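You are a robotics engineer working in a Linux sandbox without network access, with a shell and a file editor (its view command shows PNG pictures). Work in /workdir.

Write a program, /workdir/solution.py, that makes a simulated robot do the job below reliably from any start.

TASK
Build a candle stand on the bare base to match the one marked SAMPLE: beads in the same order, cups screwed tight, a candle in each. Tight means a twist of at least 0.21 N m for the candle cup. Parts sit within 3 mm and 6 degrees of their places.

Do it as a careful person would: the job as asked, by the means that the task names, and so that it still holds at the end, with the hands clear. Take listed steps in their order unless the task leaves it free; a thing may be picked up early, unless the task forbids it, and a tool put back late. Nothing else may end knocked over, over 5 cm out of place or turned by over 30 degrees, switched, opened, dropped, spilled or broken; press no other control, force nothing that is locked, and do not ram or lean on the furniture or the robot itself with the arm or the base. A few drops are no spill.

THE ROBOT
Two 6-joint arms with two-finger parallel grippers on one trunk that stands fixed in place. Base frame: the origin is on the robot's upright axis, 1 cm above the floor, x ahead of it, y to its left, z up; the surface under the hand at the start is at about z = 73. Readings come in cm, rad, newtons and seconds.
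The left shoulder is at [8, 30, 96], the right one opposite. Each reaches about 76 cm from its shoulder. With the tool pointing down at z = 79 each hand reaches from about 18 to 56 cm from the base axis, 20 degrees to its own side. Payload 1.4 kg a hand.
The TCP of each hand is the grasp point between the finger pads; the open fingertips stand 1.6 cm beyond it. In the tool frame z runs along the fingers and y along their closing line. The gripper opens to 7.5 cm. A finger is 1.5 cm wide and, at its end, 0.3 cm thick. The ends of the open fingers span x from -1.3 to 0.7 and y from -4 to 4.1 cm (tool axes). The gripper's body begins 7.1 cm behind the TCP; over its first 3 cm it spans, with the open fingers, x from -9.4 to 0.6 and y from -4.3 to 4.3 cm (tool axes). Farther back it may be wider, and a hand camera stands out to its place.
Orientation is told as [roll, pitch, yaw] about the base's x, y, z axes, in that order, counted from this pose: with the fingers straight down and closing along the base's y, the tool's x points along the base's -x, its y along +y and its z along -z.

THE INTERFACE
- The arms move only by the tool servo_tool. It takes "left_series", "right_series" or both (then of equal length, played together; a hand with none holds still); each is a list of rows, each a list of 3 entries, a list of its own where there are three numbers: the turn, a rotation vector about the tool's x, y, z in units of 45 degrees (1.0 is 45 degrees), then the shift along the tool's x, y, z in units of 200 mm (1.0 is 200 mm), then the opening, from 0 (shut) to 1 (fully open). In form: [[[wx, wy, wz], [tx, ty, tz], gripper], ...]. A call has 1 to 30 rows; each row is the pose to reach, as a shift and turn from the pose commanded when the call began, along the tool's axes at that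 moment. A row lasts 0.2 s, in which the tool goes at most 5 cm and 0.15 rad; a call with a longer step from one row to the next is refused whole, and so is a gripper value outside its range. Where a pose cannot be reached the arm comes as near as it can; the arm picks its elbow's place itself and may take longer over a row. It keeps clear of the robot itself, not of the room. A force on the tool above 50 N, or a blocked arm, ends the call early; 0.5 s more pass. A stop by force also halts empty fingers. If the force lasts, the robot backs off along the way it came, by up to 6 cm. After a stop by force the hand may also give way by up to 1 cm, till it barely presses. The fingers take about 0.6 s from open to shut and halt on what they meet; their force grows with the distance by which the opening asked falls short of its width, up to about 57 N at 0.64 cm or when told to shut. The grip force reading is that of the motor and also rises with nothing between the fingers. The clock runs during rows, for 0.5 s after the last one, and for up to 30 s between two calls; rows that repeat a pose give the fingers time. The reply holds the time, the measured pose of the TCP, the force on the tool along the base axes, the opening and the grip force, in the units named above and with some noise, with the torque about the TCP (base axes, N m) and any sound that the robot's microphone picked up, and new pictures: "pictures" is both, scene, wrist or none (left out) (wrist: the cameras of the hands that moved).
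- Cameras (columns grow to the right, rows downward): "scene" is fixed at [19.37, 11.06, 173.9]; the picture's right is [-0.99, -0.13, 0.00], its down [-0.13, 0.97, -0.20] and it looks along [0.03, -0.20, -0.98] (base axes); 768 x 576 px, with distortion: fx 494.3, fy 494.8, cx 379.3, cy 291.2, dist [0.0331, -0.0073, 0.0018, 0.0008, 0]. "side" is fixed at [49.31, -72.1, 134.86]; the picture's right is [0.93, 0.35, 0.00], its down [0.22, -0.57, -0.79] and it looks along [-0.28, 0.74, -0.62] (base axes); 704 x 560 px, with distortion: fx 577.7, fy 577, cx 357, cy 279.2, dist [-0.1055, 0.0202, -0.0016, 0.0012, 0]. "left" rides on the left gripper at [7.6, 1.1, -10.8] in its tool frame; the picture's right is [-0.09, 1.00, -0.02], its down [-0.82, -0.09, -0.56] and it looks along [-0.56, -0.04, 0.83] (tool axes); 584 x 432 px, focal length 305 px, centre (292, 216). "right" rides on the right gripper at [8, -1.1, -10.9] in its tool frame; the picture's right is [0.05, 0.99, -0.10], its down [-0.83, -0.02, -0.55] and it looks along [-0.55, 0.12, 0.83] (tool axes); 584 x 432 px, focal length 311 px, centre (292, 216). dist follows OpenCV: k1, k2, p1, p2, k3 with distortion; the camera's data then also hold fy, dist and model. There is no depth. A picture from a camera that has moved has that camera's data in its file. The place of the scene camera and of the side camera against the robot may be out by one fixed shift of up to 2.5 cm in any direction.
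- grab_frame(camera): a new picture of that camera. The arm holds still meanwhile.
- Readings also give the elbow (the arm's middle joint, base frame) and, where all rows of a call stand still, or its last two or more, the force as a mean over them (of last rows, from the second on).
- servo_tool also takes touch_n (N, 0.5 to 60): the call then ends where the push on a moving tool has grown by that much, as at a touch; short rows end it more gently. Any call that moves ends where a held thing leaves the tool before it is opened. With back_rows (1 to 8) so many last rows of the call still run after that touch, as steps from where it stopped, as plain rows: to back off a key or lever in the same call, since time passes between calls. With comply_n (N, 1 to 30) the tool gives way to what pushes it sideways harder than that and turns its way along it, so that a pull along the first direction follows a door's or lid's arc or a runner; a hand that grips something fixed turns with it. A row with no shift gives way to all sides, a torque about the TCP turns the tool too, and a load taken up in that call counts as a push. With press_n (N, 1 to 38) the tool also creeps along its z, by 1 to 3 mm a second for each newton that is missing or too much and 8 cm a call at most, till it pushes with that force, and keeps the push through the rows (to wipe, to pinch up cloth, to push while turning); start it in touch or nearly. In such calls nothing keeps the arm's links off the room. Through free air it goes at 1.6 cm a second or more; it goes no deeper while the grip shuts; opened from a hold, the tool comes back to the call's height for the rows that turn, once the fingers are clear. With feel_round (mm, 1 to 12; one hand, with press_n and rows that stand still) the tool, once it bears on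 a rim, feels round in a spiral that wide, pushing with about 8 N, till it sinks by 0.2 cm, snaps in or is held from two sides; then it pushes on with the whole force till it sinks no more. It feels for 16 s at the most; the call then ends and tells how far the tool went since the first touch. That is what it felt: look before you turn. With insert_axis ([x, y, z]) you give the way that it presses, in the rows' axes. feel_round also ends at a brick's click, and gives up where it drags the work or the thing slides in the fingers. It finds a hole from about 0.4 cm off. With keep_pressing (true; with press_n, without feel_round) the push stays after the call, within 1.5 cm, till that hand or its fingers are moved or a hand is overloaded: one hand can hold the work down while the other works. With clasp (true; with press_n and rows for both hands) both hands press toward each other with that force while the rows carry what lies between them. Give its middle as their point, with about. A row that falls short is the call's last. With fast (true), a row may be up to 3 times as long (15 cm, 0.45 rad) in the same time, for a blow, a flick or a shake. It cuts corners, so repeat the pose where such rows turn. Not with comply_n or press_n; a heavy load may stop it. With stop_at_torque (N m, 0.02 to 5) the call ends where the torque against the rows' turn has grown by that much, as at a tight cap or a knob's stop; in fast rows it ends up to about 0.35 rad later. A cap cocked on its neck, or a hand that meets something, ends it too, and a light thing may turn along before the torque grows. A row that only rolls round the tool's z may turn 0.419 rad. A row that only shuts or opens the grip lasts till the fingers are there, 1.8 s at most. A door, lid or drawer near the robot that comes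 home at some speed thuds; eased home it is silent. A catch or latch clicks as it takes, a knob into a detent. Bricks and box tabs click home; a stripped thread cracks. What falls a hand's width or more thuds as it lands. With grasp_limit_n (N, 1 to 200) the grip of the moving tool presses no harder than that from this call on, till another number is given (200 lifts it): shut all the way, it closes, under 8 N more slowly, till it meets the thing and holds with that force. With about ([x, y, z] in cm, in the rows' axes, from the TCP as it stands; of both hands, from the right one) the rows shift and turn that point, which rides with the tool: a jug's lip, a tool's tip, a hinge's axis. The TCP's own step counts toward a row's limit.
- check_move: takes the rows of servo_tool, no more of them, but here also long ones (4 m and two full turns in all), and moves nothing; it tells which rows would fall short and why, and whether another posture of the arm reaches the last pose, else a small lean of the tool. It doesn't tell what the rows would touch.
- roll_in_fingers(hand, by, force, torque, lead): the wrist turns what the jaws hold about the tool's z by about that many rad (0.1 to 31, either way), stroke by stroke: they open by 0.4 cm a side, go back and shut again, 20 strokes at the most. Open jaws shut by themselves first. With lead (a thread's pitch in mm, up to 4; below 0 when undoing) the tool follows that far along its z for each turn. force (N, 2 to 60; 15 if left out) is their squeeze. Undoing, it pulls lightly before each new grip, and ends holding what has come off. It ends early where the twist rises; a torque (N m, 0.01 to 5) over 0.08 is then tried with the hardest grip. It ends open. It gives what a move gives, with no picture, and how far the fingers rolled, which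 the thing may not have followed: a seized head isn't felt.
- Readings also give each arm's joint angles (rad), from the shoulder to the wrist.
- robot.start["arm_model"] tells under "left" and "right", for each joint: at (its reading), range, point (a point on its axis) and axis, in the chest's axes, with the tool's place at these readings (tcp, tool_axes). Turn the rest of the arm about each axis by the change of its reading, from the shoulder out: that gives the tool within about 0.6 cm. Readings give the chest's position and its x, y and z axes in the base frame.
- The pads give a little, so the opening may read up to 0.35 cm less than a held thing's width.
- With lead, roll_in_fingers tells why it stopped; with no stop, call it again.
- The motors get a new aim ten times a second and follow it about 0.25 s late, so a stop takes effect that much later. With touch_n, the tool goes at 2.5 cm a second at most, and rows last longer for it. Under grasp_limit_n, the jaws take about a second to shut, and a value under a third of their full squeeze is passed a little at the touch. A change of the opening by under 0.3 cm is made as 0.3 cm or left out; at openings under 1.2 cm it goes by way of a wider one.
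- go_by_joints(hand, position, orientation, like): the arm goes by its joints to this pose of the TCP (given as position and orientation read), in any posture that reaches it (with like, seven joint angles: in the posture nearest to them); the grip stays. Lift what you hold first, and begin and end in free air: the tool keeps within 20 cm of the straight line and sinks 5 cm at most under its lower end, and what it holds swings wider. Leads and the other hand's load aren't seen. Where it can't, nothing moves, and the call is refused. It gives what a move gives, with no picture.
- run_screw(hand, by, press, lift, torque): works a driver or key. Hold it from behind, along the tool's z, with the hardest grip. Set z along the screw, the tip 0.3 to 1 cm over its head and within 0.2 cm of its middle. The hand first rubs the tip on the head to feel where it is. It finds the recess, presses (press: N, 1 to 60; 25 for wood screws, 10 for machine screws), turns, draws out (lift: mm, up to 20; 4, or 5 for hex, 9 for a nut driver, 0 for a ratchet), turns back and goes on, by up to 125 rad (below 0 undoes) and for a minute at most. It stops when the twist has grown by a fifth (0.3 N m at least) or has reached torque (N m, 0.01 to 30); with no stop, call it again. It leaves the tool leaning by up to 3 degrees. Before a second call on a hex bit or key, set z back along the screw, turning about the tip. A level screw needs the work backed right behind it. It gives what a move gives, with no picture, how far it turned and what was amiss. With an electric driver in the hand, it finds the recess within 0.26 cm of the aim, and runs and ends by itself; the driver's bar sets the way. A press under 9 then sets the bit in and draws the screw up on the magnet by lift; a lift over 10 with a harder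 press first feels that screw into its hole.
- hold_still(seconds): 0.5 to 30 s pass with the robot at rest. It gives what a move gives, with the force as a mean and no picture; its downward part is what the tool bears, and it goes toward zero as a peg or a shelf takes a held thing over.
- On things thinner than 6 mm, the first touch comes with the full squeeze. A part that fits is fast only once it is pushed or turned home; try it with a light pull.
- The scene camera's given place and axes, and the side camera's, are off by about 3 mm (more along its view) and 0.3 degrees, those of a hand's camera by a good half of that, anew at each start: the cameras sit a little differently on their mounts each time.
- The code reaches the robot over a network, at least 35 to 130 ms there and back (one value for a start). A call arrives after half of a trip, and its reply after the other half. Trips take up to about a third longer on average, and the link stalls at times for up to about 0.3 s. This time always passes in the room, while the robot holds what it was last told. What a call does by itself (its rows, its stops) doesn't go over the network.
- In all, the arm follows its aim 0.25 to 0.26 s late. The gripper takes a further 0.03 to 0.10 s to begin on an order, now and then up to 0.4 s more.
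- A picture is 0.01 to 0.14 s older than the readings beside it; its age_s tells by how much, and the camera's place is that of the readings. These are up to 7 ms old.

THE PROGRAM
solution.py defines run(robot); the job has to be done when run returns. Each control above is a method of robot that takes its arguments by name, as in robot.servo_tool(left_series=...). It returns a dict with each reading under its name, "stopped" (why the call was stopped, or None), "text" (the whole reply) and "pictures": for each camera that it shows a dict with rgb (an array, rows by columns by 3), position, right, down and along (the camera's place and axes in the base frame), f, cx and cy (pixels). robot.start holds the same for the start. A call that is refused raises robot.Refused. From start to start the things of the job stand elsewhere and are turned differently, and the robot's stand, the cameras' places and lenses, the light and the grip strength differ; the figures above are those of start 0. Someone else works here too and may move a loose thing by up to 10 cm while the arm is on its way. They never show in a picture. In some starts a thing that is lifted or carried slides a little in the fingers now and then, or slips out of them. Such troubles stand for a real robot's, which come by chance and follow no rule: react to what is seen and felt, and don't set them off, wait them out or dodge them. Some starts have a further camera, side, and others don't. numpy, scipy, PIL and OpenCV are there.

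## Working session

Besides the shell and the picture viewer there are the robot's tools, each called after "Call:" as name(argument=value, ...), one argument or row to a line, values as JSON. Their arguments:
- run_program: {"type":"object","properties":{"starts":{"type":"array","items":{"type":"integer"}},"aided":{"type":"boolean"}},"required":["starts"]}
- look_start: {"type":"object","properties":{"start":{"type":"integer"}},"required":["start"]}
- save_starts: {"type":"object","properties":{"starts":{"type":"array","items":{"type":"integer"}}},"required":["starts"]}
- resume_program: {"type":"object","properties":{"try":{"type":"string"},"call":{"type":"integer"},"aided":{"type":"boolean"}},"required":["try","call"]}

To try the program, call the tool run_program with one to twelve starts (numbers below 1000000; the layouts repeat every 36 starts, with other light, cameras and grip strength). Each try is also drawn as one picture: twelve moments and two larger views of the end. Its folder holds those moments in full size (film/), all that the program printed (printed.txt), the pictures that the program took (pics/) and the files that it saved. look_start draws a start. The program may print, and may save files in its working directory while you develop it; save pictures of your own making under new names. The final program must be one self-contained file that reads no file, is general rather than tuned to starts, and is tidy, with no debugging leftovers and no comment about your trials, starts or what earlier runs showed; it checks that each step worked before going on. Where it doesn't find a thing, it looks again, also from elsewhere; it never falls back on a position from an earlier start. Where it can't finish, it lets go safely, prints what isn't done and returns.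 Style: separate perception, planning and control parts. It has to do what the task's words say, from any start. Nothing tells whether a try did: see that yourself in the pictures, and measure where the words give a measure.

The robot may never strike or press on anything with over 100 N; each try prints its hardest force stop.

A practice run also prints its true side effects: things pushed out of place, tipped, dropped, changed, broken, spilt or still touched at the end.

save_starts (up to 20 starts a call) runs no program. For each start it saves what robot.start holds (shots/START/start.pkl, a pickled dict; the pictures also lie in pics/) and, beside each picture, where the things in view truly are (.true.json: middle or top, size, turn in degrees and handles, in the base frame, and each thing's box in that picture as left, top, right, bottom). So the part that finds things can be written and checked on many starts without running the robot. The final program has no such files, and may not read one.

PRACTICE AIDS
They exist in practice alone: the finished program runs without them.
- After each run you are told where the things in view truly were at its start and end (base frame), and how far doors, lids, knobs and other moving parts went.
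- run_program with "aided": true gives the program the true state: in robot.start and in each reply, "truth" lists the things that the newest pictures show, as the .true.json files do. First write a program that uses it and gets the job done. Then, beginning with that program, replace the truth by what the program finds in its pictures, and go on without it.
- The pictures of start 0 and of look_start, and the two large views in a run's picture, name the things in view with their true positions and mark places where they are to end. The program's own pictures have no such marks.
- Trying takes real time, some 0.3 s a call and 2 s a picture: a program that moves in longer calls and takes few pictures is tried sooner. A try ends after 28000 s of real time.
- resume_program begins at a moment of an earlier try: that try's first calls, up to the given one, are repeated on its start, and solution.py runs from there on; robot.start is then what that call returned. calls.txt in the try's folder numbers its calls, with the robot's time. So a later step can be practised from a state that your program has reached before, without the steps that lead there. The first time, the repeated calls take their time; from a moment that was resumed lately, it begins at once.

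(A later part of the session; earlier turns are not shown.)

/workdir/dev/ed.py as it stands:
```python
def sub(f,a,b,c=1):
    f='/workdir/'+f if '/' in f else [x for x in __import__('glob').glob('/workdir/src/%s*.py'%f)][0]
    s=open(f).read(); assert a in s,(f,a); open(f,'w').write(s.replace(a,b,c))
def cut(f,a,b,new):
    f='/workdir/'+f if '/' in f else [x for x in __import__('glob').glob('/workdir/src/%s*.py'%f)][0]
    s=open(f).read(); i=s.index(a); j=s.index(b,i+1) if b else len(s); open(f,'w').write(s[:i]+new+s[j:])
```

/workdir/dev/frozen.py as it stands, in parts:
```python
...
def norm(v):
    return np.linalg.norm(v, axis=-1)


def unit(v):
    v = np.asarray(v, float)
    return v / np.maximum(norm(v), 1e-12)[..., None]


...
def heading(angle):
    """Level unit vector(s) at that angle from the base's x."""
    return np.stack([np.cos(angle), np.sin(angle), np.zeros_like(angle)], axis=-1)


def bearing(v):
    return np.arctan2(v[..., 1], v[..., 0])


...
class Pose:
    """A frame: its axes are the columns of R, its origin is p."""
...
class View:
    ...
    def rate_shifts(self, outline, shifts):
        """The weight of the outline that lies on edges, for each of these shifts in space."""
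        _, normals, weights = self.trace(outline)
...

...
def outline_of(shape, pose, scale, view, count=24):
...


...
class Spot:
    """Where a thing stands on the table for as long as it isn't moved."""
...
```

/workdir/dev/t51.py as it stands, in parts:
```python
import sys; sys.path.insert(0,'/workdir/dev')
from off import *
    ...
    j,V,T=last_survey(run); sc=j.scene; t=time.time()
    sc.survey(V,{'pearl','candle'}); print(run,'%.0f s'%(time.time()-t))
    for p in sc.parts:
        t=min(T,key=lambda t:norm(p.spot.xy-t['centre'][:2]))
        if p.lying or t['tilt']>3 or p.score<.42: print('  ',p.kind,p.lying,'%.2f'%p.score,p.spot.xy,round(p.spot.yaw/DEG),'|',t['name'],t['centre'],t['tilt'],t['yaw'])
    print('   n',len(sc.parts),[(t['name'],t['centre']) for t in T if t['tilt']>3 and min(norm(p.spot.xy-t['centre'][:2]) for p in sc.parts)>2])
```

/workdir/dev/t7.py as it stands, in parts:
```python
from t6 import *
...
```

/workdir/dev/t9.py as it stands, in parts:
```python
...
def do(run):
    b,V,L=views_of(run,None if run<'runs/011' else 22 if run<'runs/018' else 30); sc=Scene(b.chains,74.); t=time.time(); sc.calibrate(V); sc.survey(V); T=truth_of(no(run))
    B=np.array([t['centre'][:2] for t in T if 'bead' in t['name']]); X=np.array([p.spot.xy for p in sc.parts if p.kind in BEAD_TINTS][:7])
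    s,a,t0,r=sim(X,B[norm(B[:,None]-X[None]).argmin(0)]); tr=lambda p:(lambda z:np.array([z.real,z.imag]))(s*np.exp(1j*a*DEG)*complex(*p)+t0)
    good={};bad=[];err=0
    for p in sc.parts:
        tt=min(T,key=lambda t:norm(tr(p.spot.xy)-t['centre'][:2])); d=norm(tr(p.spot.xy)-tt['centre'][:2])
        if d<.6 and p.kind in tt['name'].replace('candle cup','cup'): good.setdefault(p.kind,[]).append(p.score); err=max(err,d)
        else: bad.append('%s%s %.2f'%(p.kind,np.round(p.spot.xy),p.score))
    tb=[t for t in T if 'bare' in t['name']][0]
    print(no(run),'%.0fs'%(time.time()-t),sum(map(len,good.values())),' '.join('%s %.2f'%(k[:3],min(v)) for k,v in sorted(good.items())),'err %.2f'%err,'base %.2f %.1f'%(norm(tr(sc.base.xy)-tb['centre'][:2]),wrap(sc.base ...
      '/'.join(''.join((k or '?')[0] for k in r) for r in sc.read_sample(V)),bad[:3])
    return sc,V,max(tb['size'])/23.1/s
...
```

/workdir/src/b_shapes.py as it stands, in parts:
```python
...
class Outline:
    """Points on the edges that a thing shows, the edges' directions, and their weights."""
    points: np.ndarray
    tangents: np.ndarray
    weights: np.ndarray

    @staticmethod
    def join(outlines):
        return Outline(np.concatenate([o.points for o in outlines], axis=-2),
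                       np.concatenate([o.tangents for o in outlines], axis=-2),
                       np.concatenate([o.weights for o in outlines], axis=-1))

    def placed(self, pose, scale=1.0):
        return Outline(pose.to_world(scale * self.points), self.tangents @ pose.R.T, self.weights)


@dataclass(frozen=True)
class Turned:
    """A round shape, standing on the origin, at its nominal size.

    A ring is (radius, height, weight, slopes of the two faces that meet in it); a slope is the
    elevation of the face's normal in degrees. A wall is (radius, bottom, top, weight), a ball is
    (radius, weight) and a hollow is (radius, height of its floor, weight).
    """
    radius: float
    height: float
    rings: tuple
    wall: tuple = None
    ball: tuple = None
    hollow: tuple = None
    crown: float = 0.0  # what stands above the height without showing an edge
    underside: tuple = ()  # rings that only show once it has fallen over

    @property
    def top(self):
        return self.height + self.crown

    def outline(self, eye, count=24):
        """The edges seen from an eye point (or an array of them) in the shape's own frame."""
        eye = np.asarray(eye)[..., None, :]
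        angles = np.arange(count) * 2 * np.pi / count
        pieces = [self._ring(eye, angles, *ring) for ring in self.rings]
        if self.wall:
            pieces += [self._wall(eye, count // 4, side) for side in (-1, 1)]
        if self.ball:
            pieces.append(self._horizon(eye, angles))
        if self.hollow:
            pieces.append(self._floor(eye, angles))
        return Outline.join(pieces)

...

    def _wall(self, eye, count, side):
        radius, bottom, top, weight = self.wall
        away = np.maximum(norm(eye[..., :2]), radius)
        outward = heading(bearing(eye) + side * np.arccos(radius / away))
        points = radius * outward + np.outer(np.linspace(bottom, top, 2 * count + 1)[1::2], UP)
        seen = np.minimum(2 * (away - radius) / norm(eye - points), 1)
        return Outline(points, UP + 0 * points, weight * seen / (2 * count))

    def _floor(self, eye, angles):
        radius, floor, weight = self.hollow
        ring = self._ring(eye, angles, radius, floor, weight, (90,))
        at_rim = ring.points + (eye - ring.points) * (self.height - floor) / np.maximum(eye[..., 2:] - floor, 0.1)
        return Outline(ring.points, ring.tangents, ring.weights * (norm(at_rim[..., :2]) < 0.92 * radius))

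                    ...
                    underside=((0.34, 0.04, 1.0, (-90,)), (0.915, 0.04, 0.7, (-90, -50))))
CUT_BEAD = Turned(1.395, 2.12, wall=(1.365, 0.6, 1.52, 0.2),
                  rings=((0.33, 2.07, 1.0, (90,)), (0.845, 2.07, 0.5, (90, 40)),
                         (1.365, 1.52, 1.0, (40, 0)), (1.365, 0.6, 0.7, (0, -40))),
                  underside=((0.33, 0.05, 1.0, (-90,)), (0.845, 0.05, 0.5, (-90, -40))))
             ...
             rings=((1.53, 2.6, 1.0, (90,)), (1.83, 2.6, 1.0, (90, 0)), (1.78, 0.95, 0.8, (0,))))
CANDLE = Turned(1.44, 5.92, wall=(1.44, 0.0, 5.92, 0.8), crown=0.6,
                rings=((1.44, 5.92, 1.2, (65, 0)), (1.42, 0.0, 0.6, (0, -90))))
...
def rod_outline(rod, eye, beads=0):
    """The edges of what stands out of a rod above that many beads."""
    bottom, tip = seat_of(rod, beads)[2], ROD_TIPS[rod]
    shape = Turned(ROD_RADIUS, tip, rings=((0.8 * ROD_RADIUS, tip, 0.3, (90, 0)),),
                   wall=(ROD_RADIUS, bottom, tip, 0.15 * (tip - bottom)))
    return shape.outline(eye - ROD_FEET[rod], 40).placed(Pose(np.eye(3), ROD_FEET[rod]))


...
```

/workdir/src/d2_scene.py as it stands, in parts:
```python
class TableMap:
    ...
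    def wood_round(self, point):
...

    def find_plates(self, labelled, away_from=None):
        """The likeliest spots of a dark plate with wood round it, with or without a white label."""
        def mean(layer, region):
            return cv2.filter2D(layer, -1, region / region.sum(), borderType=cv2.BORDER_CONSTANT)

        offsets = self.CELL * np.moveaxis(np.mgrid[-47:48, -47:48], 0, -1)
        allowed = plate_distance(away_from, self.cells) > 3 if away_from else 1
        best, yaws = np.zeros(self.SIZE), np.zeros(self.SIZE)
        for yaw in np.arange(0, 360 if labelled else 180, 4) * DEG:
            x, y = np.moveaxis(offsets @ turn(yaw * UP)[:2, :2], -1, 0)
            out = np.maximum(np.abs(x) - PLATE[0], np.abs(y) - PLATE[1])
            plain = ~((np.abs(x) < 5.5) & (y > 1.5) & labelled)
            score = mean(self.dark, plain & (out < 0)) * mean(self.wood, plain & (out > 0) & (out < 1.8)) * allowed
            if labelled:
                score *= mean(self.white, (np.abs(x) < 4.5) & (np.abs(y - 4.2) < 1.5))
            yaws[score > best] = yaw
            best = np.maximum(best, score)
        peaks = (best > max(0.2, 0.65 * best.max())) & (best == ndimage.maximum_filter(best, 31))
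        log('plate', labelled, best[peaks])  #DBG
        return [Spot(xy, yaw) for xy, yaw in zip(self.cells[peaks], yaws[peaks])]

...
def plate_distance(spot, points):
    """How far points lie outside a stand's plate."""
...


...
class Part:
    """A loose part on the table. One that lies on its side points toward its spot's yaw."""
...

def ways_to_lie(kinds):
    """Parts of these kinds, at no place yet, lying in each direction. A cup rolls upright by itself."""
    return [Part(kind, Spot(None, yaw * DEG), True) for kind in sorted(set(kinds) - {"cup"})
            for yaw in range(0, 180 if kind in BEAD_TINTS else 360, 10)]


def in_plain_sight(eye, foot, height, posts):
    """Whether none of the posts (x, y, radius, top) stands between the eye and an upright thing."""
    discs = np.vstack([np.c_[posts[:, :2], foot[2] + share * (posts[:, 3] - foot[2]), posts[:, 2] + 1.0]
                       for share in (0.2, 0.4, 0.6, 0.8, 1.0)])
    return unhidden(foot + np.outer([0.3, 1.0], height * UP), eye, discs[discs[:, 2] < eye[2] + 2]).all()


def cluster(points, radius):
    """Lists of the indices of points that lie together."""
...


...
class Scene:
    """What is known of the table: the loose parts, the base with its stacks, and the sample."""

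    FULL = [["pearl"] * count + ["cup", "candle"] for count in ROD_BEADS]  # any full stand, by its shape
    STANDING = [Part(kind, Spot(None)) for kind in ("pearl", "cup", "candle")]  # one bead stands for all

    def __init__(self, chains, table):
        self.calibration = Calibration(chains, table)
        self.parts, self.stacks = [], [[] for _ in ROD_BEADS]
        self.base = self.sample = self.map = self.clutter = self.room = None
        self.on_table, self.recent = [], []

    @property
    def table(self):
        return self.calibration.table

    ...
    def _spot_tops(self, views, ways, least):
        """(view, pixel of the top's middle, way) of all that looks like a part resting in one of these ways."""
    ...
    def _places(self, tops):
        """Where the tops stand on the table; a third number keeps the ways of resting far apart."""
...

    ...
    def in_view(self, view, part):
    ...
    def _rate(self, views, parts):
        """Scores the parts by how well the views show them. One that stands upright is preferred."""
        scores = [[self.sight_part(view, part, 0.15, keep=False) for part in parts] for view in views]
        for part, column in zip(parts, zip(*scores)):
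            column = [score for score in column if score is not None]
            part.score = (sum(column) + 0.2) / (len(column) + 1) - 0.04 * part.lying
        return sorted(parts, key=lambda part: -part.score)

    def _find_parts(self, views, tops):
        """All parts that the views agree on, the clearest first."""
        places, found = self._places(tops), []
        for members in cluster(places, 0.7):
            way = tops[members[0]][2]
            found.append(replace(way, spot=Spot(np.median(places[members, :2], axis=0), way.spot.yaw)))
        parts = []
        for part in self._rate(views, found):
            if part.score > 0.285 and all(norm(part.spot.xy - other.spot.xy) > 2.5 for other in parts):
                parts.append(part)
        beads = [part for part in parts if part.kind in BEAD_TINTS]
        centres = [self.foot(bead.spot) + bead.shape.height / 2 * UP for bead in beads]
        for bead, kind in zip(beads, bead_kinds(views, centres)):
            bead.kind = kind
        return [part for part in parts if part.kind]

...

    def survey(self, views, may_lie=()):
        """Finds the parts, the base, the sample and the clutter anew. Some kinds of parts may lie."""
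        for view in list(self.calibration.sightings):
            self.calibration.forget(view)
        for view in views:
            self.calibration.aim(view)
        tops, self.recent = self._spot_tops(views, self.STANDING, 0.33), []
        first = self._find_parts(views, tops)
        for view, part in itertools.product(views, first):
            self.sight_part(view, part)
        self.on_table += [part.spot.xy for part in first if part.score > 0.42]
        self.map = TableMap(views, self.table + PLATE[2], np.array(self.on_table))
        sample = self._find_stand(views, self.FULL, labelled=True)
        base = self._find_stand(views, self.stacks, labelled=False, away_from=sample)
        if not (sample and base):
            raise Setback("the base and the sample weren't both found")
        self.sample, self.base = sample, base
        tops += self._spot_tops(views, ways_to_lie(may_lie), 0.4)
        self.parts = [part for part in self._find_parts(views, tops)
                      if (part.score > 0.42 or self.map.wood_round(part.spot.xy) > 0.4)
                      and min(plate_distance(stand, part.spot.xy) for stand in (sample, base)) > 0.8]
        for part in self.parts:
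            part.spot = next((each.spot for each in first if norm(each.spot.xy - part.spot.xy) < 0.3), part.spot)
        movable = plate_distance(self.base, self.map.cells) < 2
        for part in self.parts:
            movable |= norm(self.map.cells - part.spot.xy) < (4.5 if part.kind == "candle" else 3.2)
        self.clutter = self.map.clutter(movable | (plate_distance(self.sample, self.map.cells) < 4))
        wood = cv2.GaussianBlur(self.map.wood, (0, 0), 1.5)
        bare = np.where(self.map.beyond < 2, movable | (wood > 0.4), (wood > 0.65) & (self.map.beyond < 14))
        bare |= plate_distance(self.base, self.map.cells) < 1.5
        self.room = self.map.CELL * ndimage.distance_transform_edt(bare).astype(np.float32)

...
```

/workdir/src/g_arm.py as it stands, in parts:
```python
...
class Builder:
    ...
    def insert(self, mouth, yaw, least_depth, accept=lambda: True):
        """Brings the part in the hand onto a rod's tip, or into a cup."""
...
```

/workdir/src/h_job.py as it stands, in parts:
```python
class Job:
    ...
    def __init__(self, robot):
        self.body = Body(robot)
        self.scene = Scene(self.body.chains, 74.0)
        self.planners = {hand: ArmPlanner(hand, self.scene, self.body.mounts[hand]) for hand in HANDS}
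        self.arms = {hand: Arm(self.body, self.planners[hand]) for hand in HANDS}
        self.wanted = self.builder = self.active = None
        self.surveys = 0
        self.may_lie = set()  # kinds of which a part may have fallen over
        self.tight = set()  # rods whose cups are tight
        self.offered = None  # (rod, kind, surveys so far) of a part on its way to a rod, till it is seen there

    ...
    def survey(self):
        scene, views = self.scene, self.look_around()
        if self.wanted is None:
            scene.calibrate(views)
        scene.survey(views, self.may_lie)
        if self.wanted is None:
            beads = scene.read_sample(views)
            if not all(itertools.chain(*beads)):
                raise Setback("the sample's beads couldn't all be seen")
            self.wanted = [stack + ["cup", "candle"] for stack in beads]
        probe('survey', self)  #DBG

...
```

View /workdir/view/a.png

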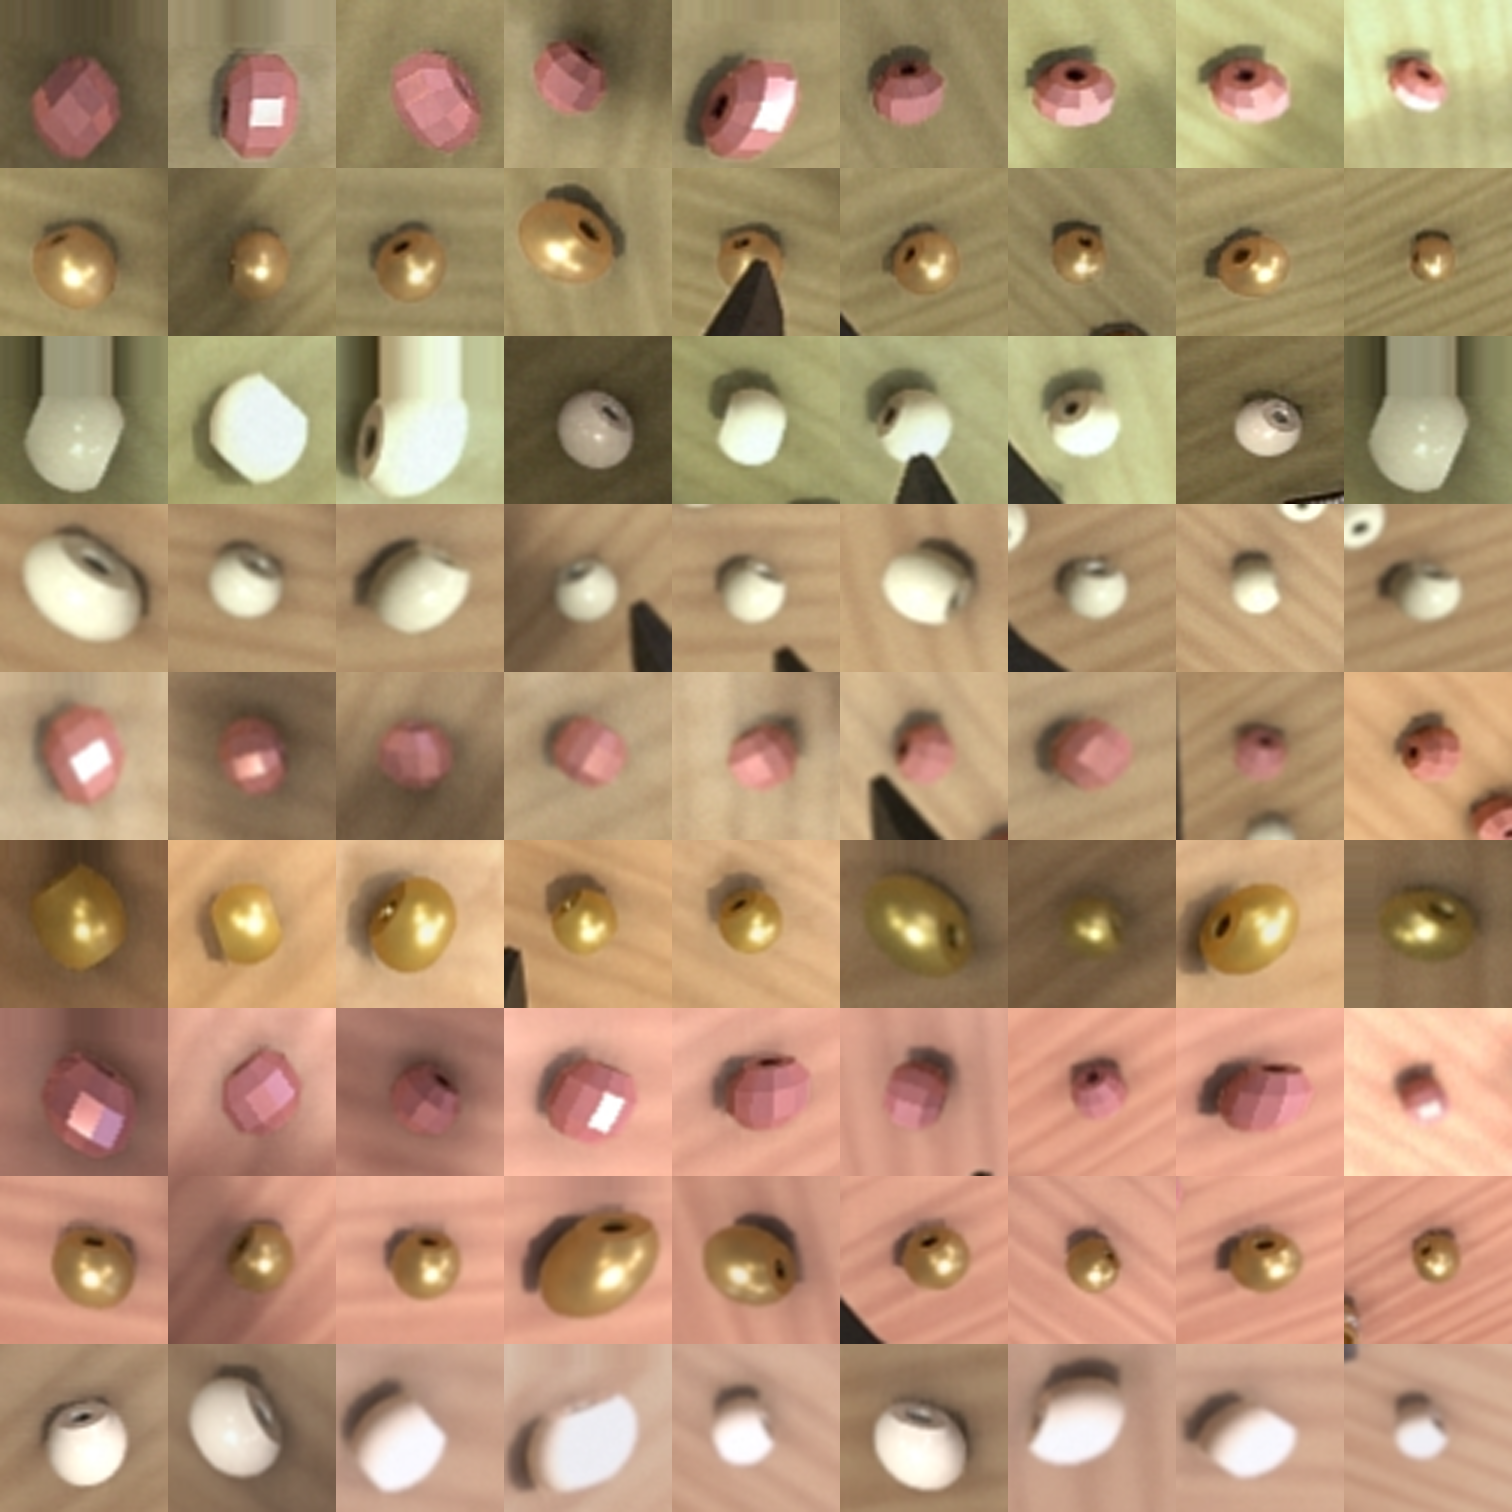

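View /workdir/view/b.png

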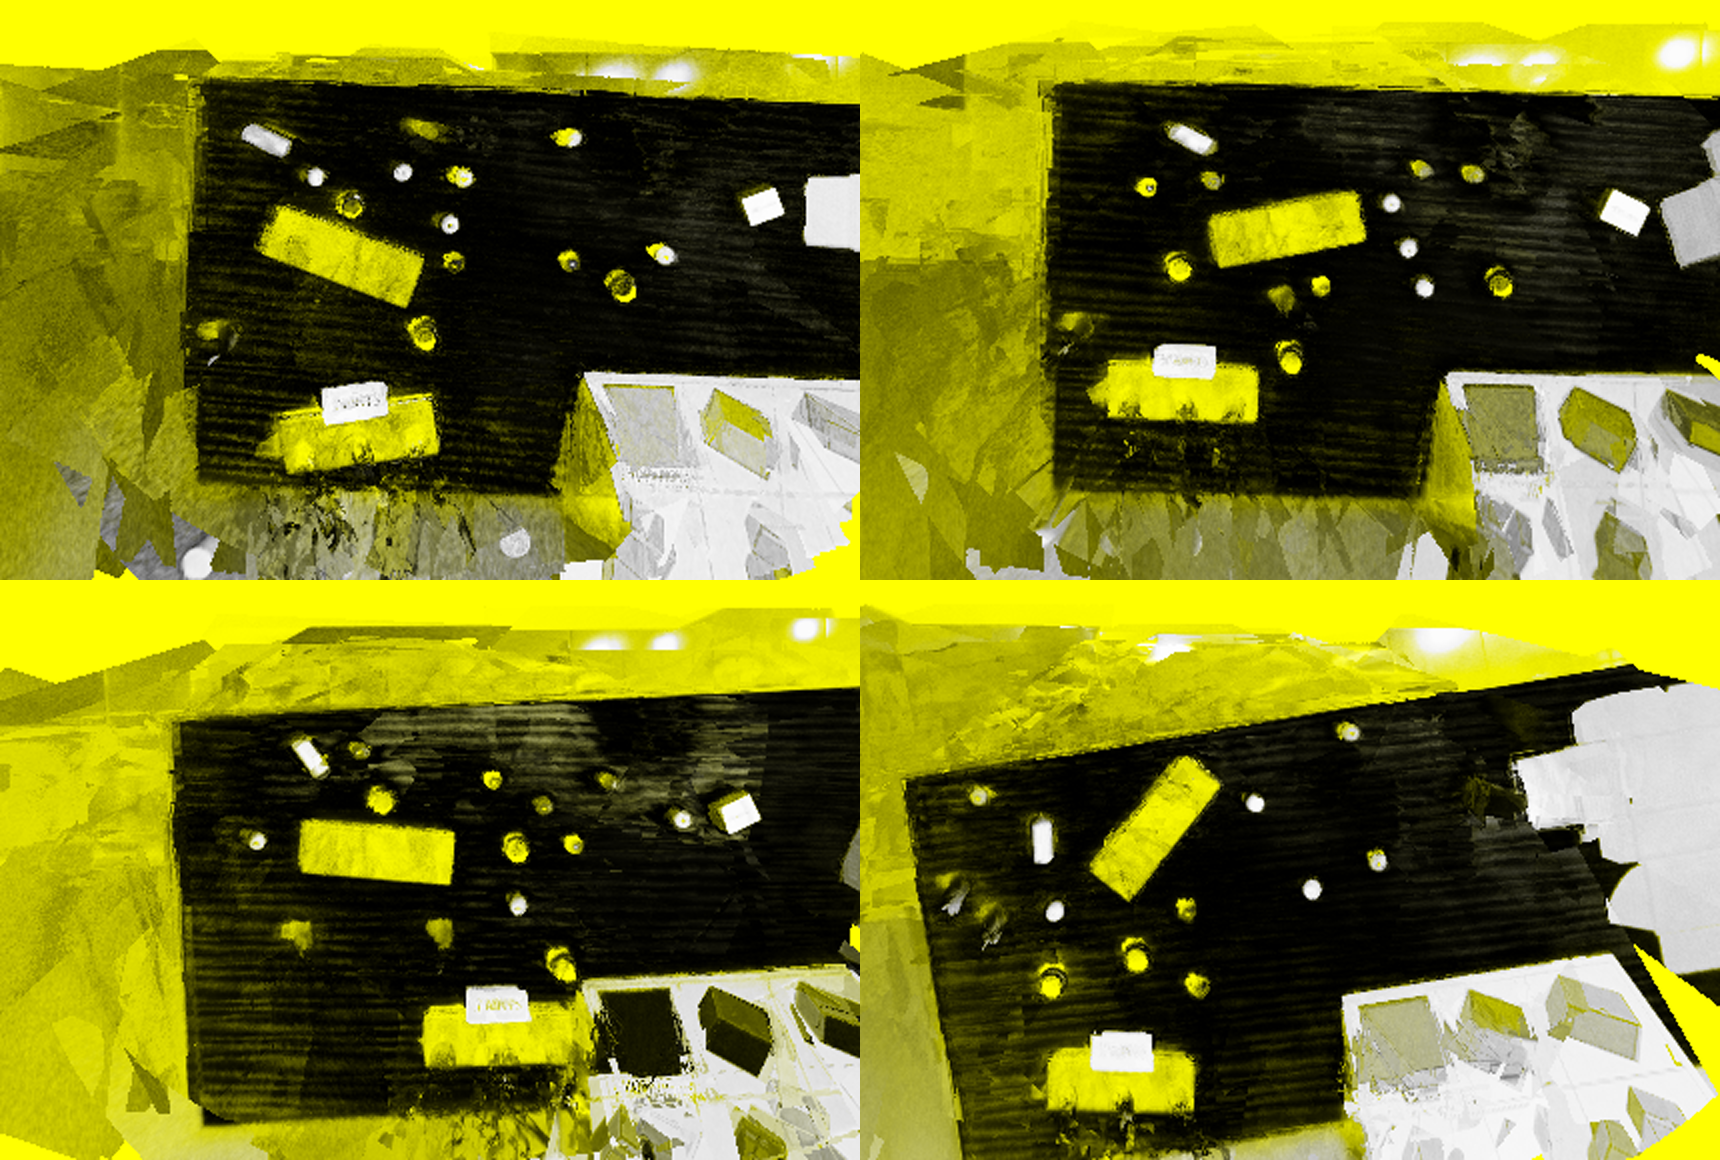

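```bash
cd /workdir && cat > /tmp/e.py <<'E'
import sys; sys.path.insert(0,'/workdir/dev')
from ed import *
# cones as walls
sub('b_','''A wall is (radius, bottom, top, weight), a ball is
    (radius, weight) and a hollow is (radius, height of its floor, weight).''','''A wall is (radius and height at its bottom, the same
    at its top, weight), a ball is (radius, weight) and a hollow is (radius, its floor's height, weight).''')
sub('b_','    wall: tuple = None\n','    walls: tuple = ()\n')
sub('b_','''        if self.wall:
            pieces += [self._wall(eye, count // 4, side) for side in (-1, 1)]
''','''        pieces += [self._wall(eye, count // 4, side, *wall) for wall in self.walls for side in (-1, 1)]
''')
cut('b_','    def _wall(','    def _floor(','''    @staticmethod
    def _wall(eye, count, side, bottom, top, weight):
        radii, heights = np.linspace(bottom, top, 2 * count + 1)[1::2].T
        flare = (top[0] - bottom[0]) / (top[1] - bottom[1])
        at_eye = bottom[0] + flare * (eye[..., 2] - bottom[1])
        away = np.maximum(norm(eye[..., :2]), np.abs(at_eye) + 1e-6)
        outward = heading(bearing(eye) + side * np.arccos(at_eye / away))
        points = radii[:, None] * outward + np.outer(heights, UP)
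        seen = np.minimum(2 * (away - np.abs(at_eye)) / norm(eye - points), 1)
        return Outline(points, unit(UP + flare * outward) + 0 * points, weight * seen / (2 * count))

''')
sub('b_','CUT_BEAD = Turned(1.395, 2.12, wall=(1.365, 0.6, 1.52, 0.2),','''CUT_BEAD = Turned(1.395, 2.12,
                  walls=(((0.845, 0.05), (1.365, 0.6), 0.2), ((1.365, 0.6), (1.365, 1.52), 0.2),
                         ((1.365, 1.52), (0.845, 2.07), 0.2)),''')
sub('b_','wall=(1.44, 0.0, 5.92, 0.8)','walls=(((1.44, 0.0), (1.44, 5.92), 0.8),)')
sub('b_','wall=(ROD_RADIUS, bottom, tip, 0.15 * (tip - bottom))','walls=(((ROD_RADIUS, bottom), (ROD_RADIUS, tip), 0.15 * (tip - bottom)),)')
sub('b_','away = np.maximum(norm(eye[..., :2]), np.abs(at_eye) + 1e-6)','away = np.maximum(norm(eye[..., :2]) + 1e-9, np.abs(at_eye))')
# lying parts
cut('d2','def ways_to_lie','def in_plain_sight','')
sub('d2','''    def find_plates(''','''    def patches(self, explained):
        """The middles of small things that aren't explained and have wood round them."""
        wood = np.maximum(self.wood, explained).astype(np.float32)
        contrast = cv2.GaussianBlur(wood, (0, 0), 10) - cv2.GaussianBlur(wood, (0, 0), 3.5)
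        peaks = (contrast > 0.12) & (contrast == ndimage.maximum_filter(contrast, 13))
        return [xy for xy in self.cells[peaks] if self.wood_round(xy) > 0.45]

    def find_plates(''')
sub('d2','''  # one bead stands for all
''','''  # one bead stands for all
    LYING = [Part(kind, Spot(None, yaw * DEG), True)  # a cup rolls upright by itself
             for kind, period in (("pearl", 180), ("crystal", 180), ("candle", 360)) for yaw in range(0, period, 10)]
''')
sub('d2','''show them. One that stands upright is preferred."""''','''show them, and sorts them by that."""''')
sub('d2',' - 0.04 * part.lying','')
cut('d2','    def _find_parts(','        parts = []\n        for part in self._rate','''    def _standing(self, tops):
        """An upright part for each group of tops."""
        places = self._places(tops)
        return [Part(tops[members[0]][2].kind, Spot(np.median(places[members, :2], axis=0)))
                for members in cluster(places, 0.7)]

    def _lying(self, views, points):
        """The lying part that fits all views best near each of these points."""
        steps = np.arange(-1.2, 1.21, 0.15)
        shifts = np.array([(x, y, 0.0) for x in steps for y in steps])
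        rates = np.zeros((len(points), len(self.LYING), len(shifts)))
        for view, (n, xy) in itertools.product(views, enumerate(points)):
            for k, way in enumerate(self.LYING if self.in_view(view, Part("pearl", Spot(xy))) else ()):
                outline = outline_of(way.shape, Pose(np.eye(3), np.r_[xy, self.table]), self.scale, view)
                rates[n, k] += view.rate_shifts(outline, shifts) / outline.weights.sum()
        best = [np.unravel_index(each.argmax(), each.shape) for each in rates]
        return [replace(self.LYING[k], spot=Spot(xy + shifts[m, :2], self.LYING[k].spot.yaw))
                for xy, (k, m) in zip(points, best)]

    def _choose(self, views, found):
        """Those of the parts that the views agree on, the clearest first."""
''')
sub('d2','''    def survey(self, views, may_lie=()):
        """Finds the parts, the base, the sample and the clutter anew. Some kinds of parts may lie."""''','''    def survey(self, views):
        """Finds the parts, the base, the sample and the clutter anew."""''')
sub('d2','first = self._find_parts(views, tops)','first = self._choose(views, self._standing(tops))')
sub('d2','''        tops += self._spot_tops(views, ways_to_lie(may_lie), 0.4)
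        self.parts = [part for part in self._find_parts(views, tops)
''','''        explained = (plate_distance(base, self.map.cells) < 0.5) | (plate_distance(sample, self.map.cells) < 3)
        for part in first:
            explained |= (norm(self.map.cells - part.spot.xy) < 2.4) & (part.score > 0.5)
        found = self._standing(tops) + self._lying(views, self.map.patches(explained))
        self.found = found  #DBG
        self.parts = [part for part in self._choose(views, found)
''')
sub('h_','scene.survey(views, self.may_lie)','scene.survey(views)')
sub('h_','''        self.may_lie = set()  # kinds of which a part may have fallen over
''','')
sub('dev/t51.py',"sc.survey(V,{'pearl','candle'})","sc.survey(V)")
sub('dev/t51.py',"    for p in sc.parts:\n","    for t in T: t.setdefault('tilt',0)\n    for p in sorted(sc.found,key=lambda p:round(p.spot.xy[1])):\n")
sub('dev/t51.py',"if p.lying or t['tilt']>3 or p.score<.42: print('  ',","if p.score>.22 and (p.lying or t['tilt']>3 or p.score<.5): print('  ','*' if p in sc.parts else ' ',")
E
python3 /tmp/e.py
(python3 dev/t51.py runs/022_start4 runs/022_start16 > /tmp/a.txt 2>&1 &) ; python3 dev/t51.py runs/022_start17 runs/022_start18; sleep 10; cat /tmp/a.txt
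```

```text
runs/022_start17 49 s
     candle False 0.30 [ 21.6  -78.12] 0 | wax candle [56.9, -21.2, 76.5] 0 172.0
     candle False 0.30 [ 21.6  -74.53] 0 | wax candle [56.9, -21.2, 76.5] 0 172.0
     pearl False 0.34 [ 36.1  -11.79] 0 | metal bead [36.0, -11.8, 74.7] 90 -28.0
   * metal True 0.45 [ 36.05 -12.1 ] 60 | metal bead [36.0, -11.8, 74.7] 90 -28.0
     candle True 0.23 [ 84.8 -10.6] 270 | wax candle [56.9, -21.2, 76.5] 0 172.0
     candle False 0.23 [68.3 -6.5] 0 | candle cup [61.6, 9.7, 74.6] 0 -9.0
     pearl True 0.25 [47.6  -7.45] 30 | candle cup [47.9, -6.9, 74.6] 0 146.0
   * candle True 0.54 [28.7 -5.5] 240 | wax candle [28.7, -5.6, 74.7] 90 -28.0
   * crystal False 0.47 [35.09 -2.26] 0 | crystal bead [35.1, -2.1, 74.4] 0 -89.0
     pearl True 0.28 [35.15 -2.05] 50 | crystal bead [35.1, -2.1, 74.4] 0 -89.0
   * cup False 0.42 [61.63  9.59] 0 | candle cup [61.6, 9.7, 74.6] 0 -9.0
     candle True 0.23 [62.3 10.1] 230 | candle cup [61.6, 9.7, 74.6] 0 -9.0
     pearl False 0.26 [51.05 29.34] 0 | pearl bead [50.8, 29.5, 74.7] 90 60.0
     pearl False 0.29 [33.43 29.14] 0 | crystal bead [33.5, 29.1, 74.7] 90 28.0
   * crystal True 0.39 [33.32 29.15] 0 | crystal bead [33.5, 29.1, 74.7] 90 28.0
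   * pearl True 0.38 [51.01 29.28] 0 | pearl bead [50.8, 29.5, 74.7] 90 60.0
   * pearl True 0.31 [66.2  33.95] 90 | pearl bead [50.8, 29.5, 74.7] 90 60.0
   * cup False 0.49 [50.3  40.85] 0 | candle cup [50.3, 40.8, 74.6] 0 116.0
     crystal True 0.27 [51.05 41.15] 30 | candle cup [50.3, 40.8, 74.6] 0 116.0
     cup False 0.28 [104.28  42.02] 0 | candle cup [61.6, 9.7, 74.6] 0 -9.0
     candle True 0.26 [66.65 49.1 ] 280 | candle cup [50.3, 40.8, 74.6] 0 116.0
     candle True 0.27 [66.35 57.5 ] 70 | candle cup [50.3, 40.8, 74.6] 0 116.0
   * pearl True 0.31 [40.55 57.8 ] 150 | earring box [39.7, 59.3, 74.3] 0 -116.0
     candle True 0.28 [38.6 68.3] 110 | earring box [39.7, 59.3, 74.3] 0 -116.0
     candle True 0.25 [65.6  69.05] 70 | earring box [39.7, 59.3, 74.3] 0 -116.0
     candle True 0.25 [30.2 74. ] 20 | earring box [39.7, 59.3, 74.3] 0 -116.0
   n 16 []
runs/022_start18 50 s
     candle False 0.23 [ 24.05 -41.13] 0 | pearl bead [46.5, -17.0, 76.0] 0 -175.0
   * candle True 0.42 [34.4  -8.65] 220 | wax candle [33.7, -9.1, 76.3] 90 -54.0
   * crystal False 0.47 [33.59 -1.08] 0 | crystal bead [33.1, -1.3, 76.0] 0 32.0
     pearl True 0.30 [33.2 -1. ] 160 | crystal bead [33.1, -1.3, 76.0] 0 32.0
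     candle True 0.28 [90.8  14.75] 90 | candle cup [65.5, 29.0, 76.2] 0 142.0
     candle True 0.23 [70.25 16.55] 350 | wax candle [60.7, 11.0, 78.1] 0 50.0
     candle False 0.25 [80.51 19.79] 0 | candle cup [65.5, 29.0, 76.2] 0 142.0
     candle True 0.24 [70.25 21.5 ] 30 | candle cup [65.5, 29.0, 76.2] 0 142.0
     candle False 0.23 [99.24 21.51] 0 | candle cup [65.5, 29.0, 76.2] 0 142.0
     cup False 0.27 [83.34 25.4 ] 0 | candle cup [65.5, 29.0, 76.2] 0 142.0
   * crystal False 0.48 [41.97 26.56] 0 | crystal bead [41.6, 26.3, 76.0] 0 113.0
     pearl True 0.24 [41.45 26.6 ] 150 | crystal bead [41.6, 26.3, 76.0] 0 113.0
     candle False 0.22 [79.11 27.69] 0 | candle cup [65.5, 29.0, 76.2] 0 142.0
     pearl True 0.27 [89.45 27.95] 90 | candle cup [65.5, 29.0, 76.2] 0 142.0
   * cup False 0.43 [65.75 29.39] 0 | candle cup [65.5, 29.0, 76.2] 0 142.0
     pearl True 0.28 [66.2  28.85] 30 | candle cup [65.5, 29.0, 76.2] 0 142.0
     pearl False 0.42 [47.77 31.12] 0 | metal bead [47.4, 30.7, 76.2] 90 90.0
   * metal True 0.46 [47.76 31.13] 0 | metal bead [47.4, 30.7, 76.2] 90 90.0
     pearl False 0.29 [38.24 36.47] 0 | crystal bead [37.9, 36.2, 76.3] 90 -109.0
   * crystal True 0.42 [38.23 36.5 ] 0 | crystal bead [37.9, 36.2, 76.3] 90 -109.0
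   * candle True 0.30 [67.55 39.5 ] 270 | candle cup [65.5, 29.0, 76.2] 0 142.0
     cup False 0.29 [98.26 44.29] 0 | candle cup [65.5, 29.0, 76.2] 0 142.0
   * pearl False 0.46 [43.8  47.11] 0 | pearl bead [43.6, 46.8, 76.0] 0 -121.0
     pearl True 0.29 [43.55 46.85] 60 | pearl bead [43.6, 46.8, 76.0] 0 -121.0
   * pearl True 0.30 [70.4 47.9] 90 | candle cup [65.5, 29.0, 76.2] 0 142.0
     crystal True 0.27 [77.  48.8] 110 | candle cup [65.5, 29.0, 76.2] 0 142.0
     candle True 0.25 [43.25 56.  ] 290 | earring box [42.7, 55.4, 75.8] 0 -65.0
     candle True 0.27 [68.9 56.6] 70 | earring box [42.7, 55.4, 75.8] 0 -65.0
     candle True 0.27 [68.9 61.7] 90 | earring box [42.7, 55.4, 75.8] 0 -65.0
   n 16 []
runs/022_start4 46 s
     candle False 0.32 [ 20.88 -79.41] 0 | wax candle [28.4, -15.3, 76.1] 90 153.0
     candle False 0.30 [ 21.19 -74.29] 0 | wax candle [28.4, -15.3, 76.1] 90 153.0
     candle False 0.29 [ 21.34 -72.85] 0 | wax candle [28.4, -15.3, 76.1] 90 153.0
     candle False 0.25 [ 22.71 -62.71] 0 | wax candle [28.4, -15.3, 76.1] 90 153.0
     candle False 0.22 [ 20.23 -36.77] 0 | wax candle [28.4, -15.3, 76.1] 90 153.0
   * candle True 0.57 [ 29.  -15.1] 240 | wax candle [28.4, -15.3, 76.1] 90 153.0
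     pearl False 0.26 [34.56 -8.3 ] 0 | pearl bead [34.0, -7.9, 76.1] 90 -171.0
   * pearl True 0.62 [34.4  -8.05] 100 | pearl bead [34.0, -7.9, 76.1] 90 -171.0
     candle True 0.25 [57.5   7.25] 60 | candle cup [57.7, 8.9, 76.0] 0 -69.0
     pearl True 0.24 [20.75 23.15] 0 | crystal bead [27.9, 30.7, 76.1] 90 151.0
     pearl False 0.33 [28.65 30.81] 0 | crystal bead [27.9, 30.7, 76.1] 90 151.0
     pearl False 0.36 [47.36 30.58] 0 | metal bead [46.6, 30.7, 76.1] 90 121.0
   * crystal True 0.51 [28.55 30.5 ] 60 | crystal bead [27.9, 30.7, 76.1] 90 151.0
   * metal True 0.50 [47.37 30.59] 0 | metal bead [46.6, 30.7, 76.1] 90 121.0
     cup False 0.29 [104.6   42.25] 0 | candle cup [50.3, 38.6, 76.0] 0 108.0
     candle True 0.33 [66.5  42.95] 90 | candle cup [50.3, 38.6, 76.0] 0 108.0
   * pearl True 0.42 [21.8 55.4] 0 | earring box [37.9, 59.6, 75.6] 0 -69.0
     candle True 0.23 [39.35 59.3 ] 290 | earring box [37.9, 59.6, 75.6] 0 -69.0
   * pearl True 0.41 [22.1 65. ] 0 | earring box [37.9, 59.6, 75.6] 0 -69.0
     pearl True 0.28 [35.45 67.85] 0 | earring box [37.9, 59.6, 75.6] 0 -69.0
   * pearl True 0.38 [22.4 69.5] 0 | earring box [37.9, 59.6, 75.6] 0 -69.0
   n 17 []
runs/022_start16 51 s
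     candle True 0.25 [ 50.9 -48.4] 10 | wax candle [53.8, -39.8, 76.8] 0 6.0
     candle True 0.24 [ 87.35 -42.4 ] 10 | candle cup [67.9, -25.7, 74.9] 0 -173.0
   * candle True 0.55 [ 46.85 -27.85] 0 | wax candle [46.4, -27.5, 75.0] 90 93.0
     cup False 0.30 [ 67.73 -25.76] 0 | candle cup [67.9, -25.7, 74.9] 0 -173.0
   * cup False 0.41 [ 68.08 -26.29] 0 | candle cup [67.9, -25.7, 74.9] 0 -173.0
     pearl True 0.28 [ 68.  -26.5] 170 | candle cup [67.9, -25.7, 74.9] 0 -173.0
     cup False 0.22 [ 87.49 -24.47] 0 | candle cup [67.9, -25.7, 74.9] 0 -173.0
     candle False 0.27 [ 86.53 -23.59] 0 | candle cup [67.9, -25.7, 74.9] 0 -173.0
     cup False 0.27 [ 84.38 -18.76] 0 | candle cup [67.9, -25.7, 74.9] 0 -173.0
     candle False 0.23 [ 79.1  -19.15] 0 | candle cup [67.9, -25.7, 74.9] 0 -173.0
   * cup False 0.44 [ 64.25 -13.63] 0 | candle cup [64.0, -13.1, 74.9] 0 159.0
     pearl True 0.27 [ 64.55 -12.85] 130 | candle cup [64.0, -13.1, 74.9] 0 159.0
     candle True 0.26 [ 77.15 -13.  ] 10 | metal bead [69.0, -3.7, 74.7] 0 16.0
     cup False 0.23 [88.22 -6.66] 0 | metal bead [69.0, -3.7, 74.7] 0 16.0
   * metal False 0.49 [57.76 -6.05] 0 | metal bead [57.4, -5.6, 74.7] 0 -3.0
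     candle False 0.23 [87.15 -6.36] 0 | metal bead [69.0, -3.7, 74.7] 0 16.0
   * metal False 0.46 [69.44 -4.21] 0 | metal bead [69.0, -3.7, 74.7] 0 16.0
     pearl False 0.30 [41.4   3.94] 0 | pearl bead [40.8, 4.3, 74.9] 90 69.0
   * pearl True 0.48 [41.4   3.92] 0 | pearl bead [40.8, 4.3, 74.9] 90 69.0
   * pearl True 0.35 [72.65 18.35] 90 | pearl bead [53.9, 13.0, 74.7] 0 171.0
     crystal True 0.25 [78.5 18.2] 90 | metal bead [69.0, -3.7, 74.7] 0 16.0
Traceback (most recent call last):
  File "/workdir/dev/t51.py", line 26, in <module>
    if p.score>.22 and (p.lying or t['tilt']>3 or p.score<.5): print('  ','*' if p in sc.parts else ' ',p.kind,p.lying,'%.2f'%p.score,p.spot.xy,round(p.spot.yaw/DEG),'|',t['name'],t['centre'],t['tilt'],t['yaw'])
                                                                                                                                                                                                          ~^^^^^^^
KeyError: 'yaw'
```

```bash
cd /workdir && cat > /tmp/e.py <<'E'
import sys; sys.path.insert(0,'/workdir/dev')
from ed import *
cut('d2','    def patches(','    def find_plates(','''    def patches(self, explained):
        """The middles of the small things on the wood that aren't explained."""
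        wood = np.maximum(self.wood, explained).astype(np.float32)
        contrast = cv2.GaussianBlur(wood, (0, 0), 10) - cv2.GaussianBlur(wood, (0, 0), 3.5)
        peaks = (contrast > 0.12) & (contrast == ndimage.maximum_filter(contrast, 13))
        ring = 4.6 * heading(np.arange(24) * 15 * DEG)[:, :2]
        return [xy for xy in self.cells[peaks] if np.mean(self.at(wood, xy + ring) > 0.4) > 0.7]

''')
sub('d2','''        for part in self.parts:
            part.spot = next((each.spot for each in first if norm(each.spot.xy - part.spot.xy) < 0.3), part.spot)
''','''        for part, same in itertools.product(self.parts, first):
            if not part.lying and norm(same.spot.xy - part.spot.xy) < 0.3:
                part.spot = same.spot
''')
sub('d2','if part.score > 0.285 and all(','if part.score > 0.285 + 0.06 * part.lying and all(')
sub('dev/t51.py',"t.setdefault('tilt',0)","t.setdefault('tilt',0); t['yaw']=(t.get('yaw',0)+90)%180")
sub('dev/t51.py',"(p.lying or t['tilt']>3 or p.score<.5)","(p.lying or t['tilt']>3 and p.kind!='candle')")
E
python3 /tmp/e.py
(python3 dev/t51.py runs/022_start4 runs/022_start16 > /tmp/a.txt 2>&1 &) ; python3 dev/t51.py runs/022_start17 runs/022_start18; sleep 10; cat /tmp/a.txt; cat dev/t9.py
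```

```text
runs/022_start17 48 s
     pearl False 0.34 [ 36.1  -11.79] 0 | metal bead [36.0, -11.8, 74.7] 90 62.0
   * metal True 0.45 [ 36.05 -12.1 ] 60 | metal bead [36.0, -11.8, 74.7] 90 62.0
     candle True 0.23 [ 84.8 -10.6] 270 | wax candle [56.9, -21.2, 76.5] 0 82.0
     pearl True 0.25 [47.6  -7.45] 30 | candle cup [47.9, -6.9, 74.6] 0 56.0
   * candle True 0.54 [28.7 -5.5] 240 | wax candle [28.7, -5.6, 74.7] 90 62.0
     pearl True 0.28 [35.15 -2.05] 50 | crystal bead [35.1, -2.1, 74.4] 0 1.0
     candle True 0.23 [62.3 10.1] 230 | candle cup [61.6, 9.7, 74.6] 0 81.0
     pearl False 0.26 [51.05 29.34] 0 | pearl bead [50.8, 29.5, 74.7] 90 150.0
     pearl False 0.29 [33.43 29.14] 0 | crystal bead [33.5, 29.1, 74.7] 90 118.0
   * crystal True 0.39 [33.35 29.15] 120 | crystal bead [33.5, 29.1, 74.7] 90 118.0
   * pearl True 0.38 [50.9  29.45] 150 | pearl bead [50.8, 29.5, 74.7] 90 150.0
     pearl True 0.31 [66.2  33.95] 90 | pearl bead [50.8, 29.5, 74.7] 90 150.0
     crystal True 0.27 [51.05 41.15] 30 | candle cup [50.3, 40.8, 74.6] 0 26.0
     pearl True 0.31 [40.55 57.8 ] 150 | earring box [39.7, 59.3, 74.3] 0 154.0
   n 14 []
runs/022_start18 40 s
   * candle True 0.42 [34.4  -8.65] 220 | wax candle [33.7, -9.1, 76.3] 90 36.0
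     pearl True 0.30 [33.2 -1. ] 160 | crystal bead [33.1, -1.3, 76.0] 0 122.0
     candle True 0.23 [70.25 16.55] 350 | wax candle [60.7, 11.0, 78.1] 0 140.0
     candle True 0.24 [70.25 21.5 ] 30 | candle cup [65.5, 29.0, 76.2] 0 52.0
     pearl True 0.24 [41.45 26.6 ] 150 | crystal bead [41.6, 26.3, 76.0] 0 23.0
     pearl True 0.28 [66.2  28.85] 30 | candle cup [65.5, 29.0, 76.2] 0 52.0
     pearl False 0.42 [47.77 31.12] 0 | metal bead [47.4, 30.7, 76.2] 90 0.0
   * metal True 0.46 [47.6 31.1] 0 | metal bead [47.4, 30.7, 76.2] 90 0.0
     pearl False 0.29 [38.24 36.47] 0 | crystal bead [37.9, 36.2, 76.3] 90 161.0
   * crystal True 0.42 [38.15 36.5 ] 160 | crystal bead [37.9, 36.2, 76.3] 90 161.0
     candle True 0.30 [67.55 39.5 ] 270 | candle cup [65.5, 29.0, 76.2] 0 52.0
     pearl True 0.29 [43.55 46.85] 60 | pearl bead [43.6, 46.8, 76.0] 0 149.0
     pearl True 0.30 [70.4 47.9] 90 | candle cup [65.5, 29.0, 76.2] 0 52.0
     candle True 0.25 [43.25 56.  ] 290 | earring box [42.7, 55.4, 75.8] 0 25.0
     candle True 0.27 [68.9 56.6] 70 | earring box [42.7, 55.4, 75.8] 0 25.0
   n 14 []
runs/022_start4 45 s
   * candle True 0.57 [ 29.  -15.1] 240 | wax candle [28.4, -15.3, 76.1] 90 63.0
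     pearl False 0.26 [34.56 -8.3 ] 0 | pearl bead [34.0, -7.9, 76.1] 90 99.0
   * pearl True 0.62 [34.4  -8.05] 100 | pearl bead [34.0, -7.9, 76.1] 90 99.0
     candle True 0.25 [57.5   7.25] 60 | candle cup [57.7, 8.9, 76.0] 0 21.0
   * metal True 0.50 [47.3 30.5] 30 | metal bead [46.6, 30.7, 76.1] 90 31.0
     pearl False 0.33 [28.65 30.81] 0 | crystal bead [27.9, 30.7, 76.1] 90 61.0
     pearl False 0.36 [47.36 30.58] 0 | metal bead [46.6, 30.7, 76.1] 90 31.0
   * crystal True 0.51 [28.55 30.5 ] 60 | crystal bead [27.9, 30.7, 76.1] 90 61.0
     candle True 0.23 [39.35 59.3 ] 290 | earring box [37.9, 59.6, 75.6] 0 21.0
   n 14 []
runs/022_start16 34 s
   * candle True 0.55 [ 46.85 -27.85] 0 | wax candle [46.4, -27.5, 75.0] 90 3.0
     pearl True 0.28 [ 68.  -26.5] 170 | candle cup [67.9, -25.7, 74.9] 0 97.0
     pearl True 0.27 [ 64.55 -12.85] 130 | candle cup [64.0, -13.1, 74.9] 0 69.0
     candle True 0.26 [ 77.15 -13.  ] 10 | metal bead [69.0, -3.7, 74.7] 0 106.0
     pearl False 0.30 [41.4   3.94] 0 | pearl bead [40.8, 4.3, 74.9] 90 159.0
   * pearl True 0.48 [41.3  4.1] 160 | pearl bead [40.8, 4.3, 74.9] 90 159.0
   n 13 [('earring box', [39.8, 38.1, 76.7])]
from t7 import *
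def do(run):
    b,V,L=views_of(run,None if run<'runs/011' else 22 if run<'runs/018' else 30); sc=Scene(b.chains,74.); t=time.time(); sc.calibrate(V); sc.survey(V); T=truth_of(no(run))
    B=np.array([t['centre'][:2] for t in T if 'bead' in t['name']]); X=np.array([p.spot.xy for p in sc.parts if p.kind in BEAD_TINTS][:7])
    s,a,t0,r=sim(X,B[norm(B[:,None]-X[None]).argmin(0)]); tr=lambda p:(lambda z:np.array([z.real,z.imag]))(s*np.exp(1j*a*DEG)*complex(*p)+t0)
    good={};bad=[];err=0
    for p in sc.parts:
        tt=min(T,key=lambda t:norm(tr(p.spot.xy)-t['centre'][:2])); d=norm(tr(p.spot.xy)-tt['centre'][:2])
        if d<.6 and p.kind in tt['name'].replace('candle cup','cup'): good.setdefault(p.kind,[]).append(p.score); err=max(err,d)
        else: bad.append('%s%s %.2f'%(p.kind,np.round(p.spot.xy),p.score))
    tb=[t for t in T if 'bare' in t['name']][0]
    print(no(run),'%.0fs'%(time.time()-t),sum(map(len,good.values())),' '.join('%s %.2f'%(k[:3],min(v)) for k,v in sorted(good.items())),'err %.2f'%err,'base %.2f %.1f'%(norm(tr(sc.base.xy)-tb['centre'][:2]),wrap(sc.base.yaw/DEG+a-tb['yaw'],180)),'sc %.3f'%(sc.scale*s/(max(tb['size'])/23.1)),
      '/'.join(''.join((k or '?')[0] for k in r) for r in sc.read_sample(V)),bad[:3])
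    return sc,V,max(tb['size'])/23.1/s
if __name__=='__main__':
    ims=[]
    S.log=lambda *a:print(a[0][6:],end=' ') if a[0].startswith('stand') and float(a[0][6:])>.2 else 0
    for run in SURVEYS[int(sys.argv[1])::2]:
        try: sc,V,_=do(run)
        except Exception as e: print(run,"ERR",repr(e)); continue
        for v in V: del v.truth

        pickle.dump((sc,V,_),open('/tmp/sc%s.pkl'%run[5:],'wb'))
```

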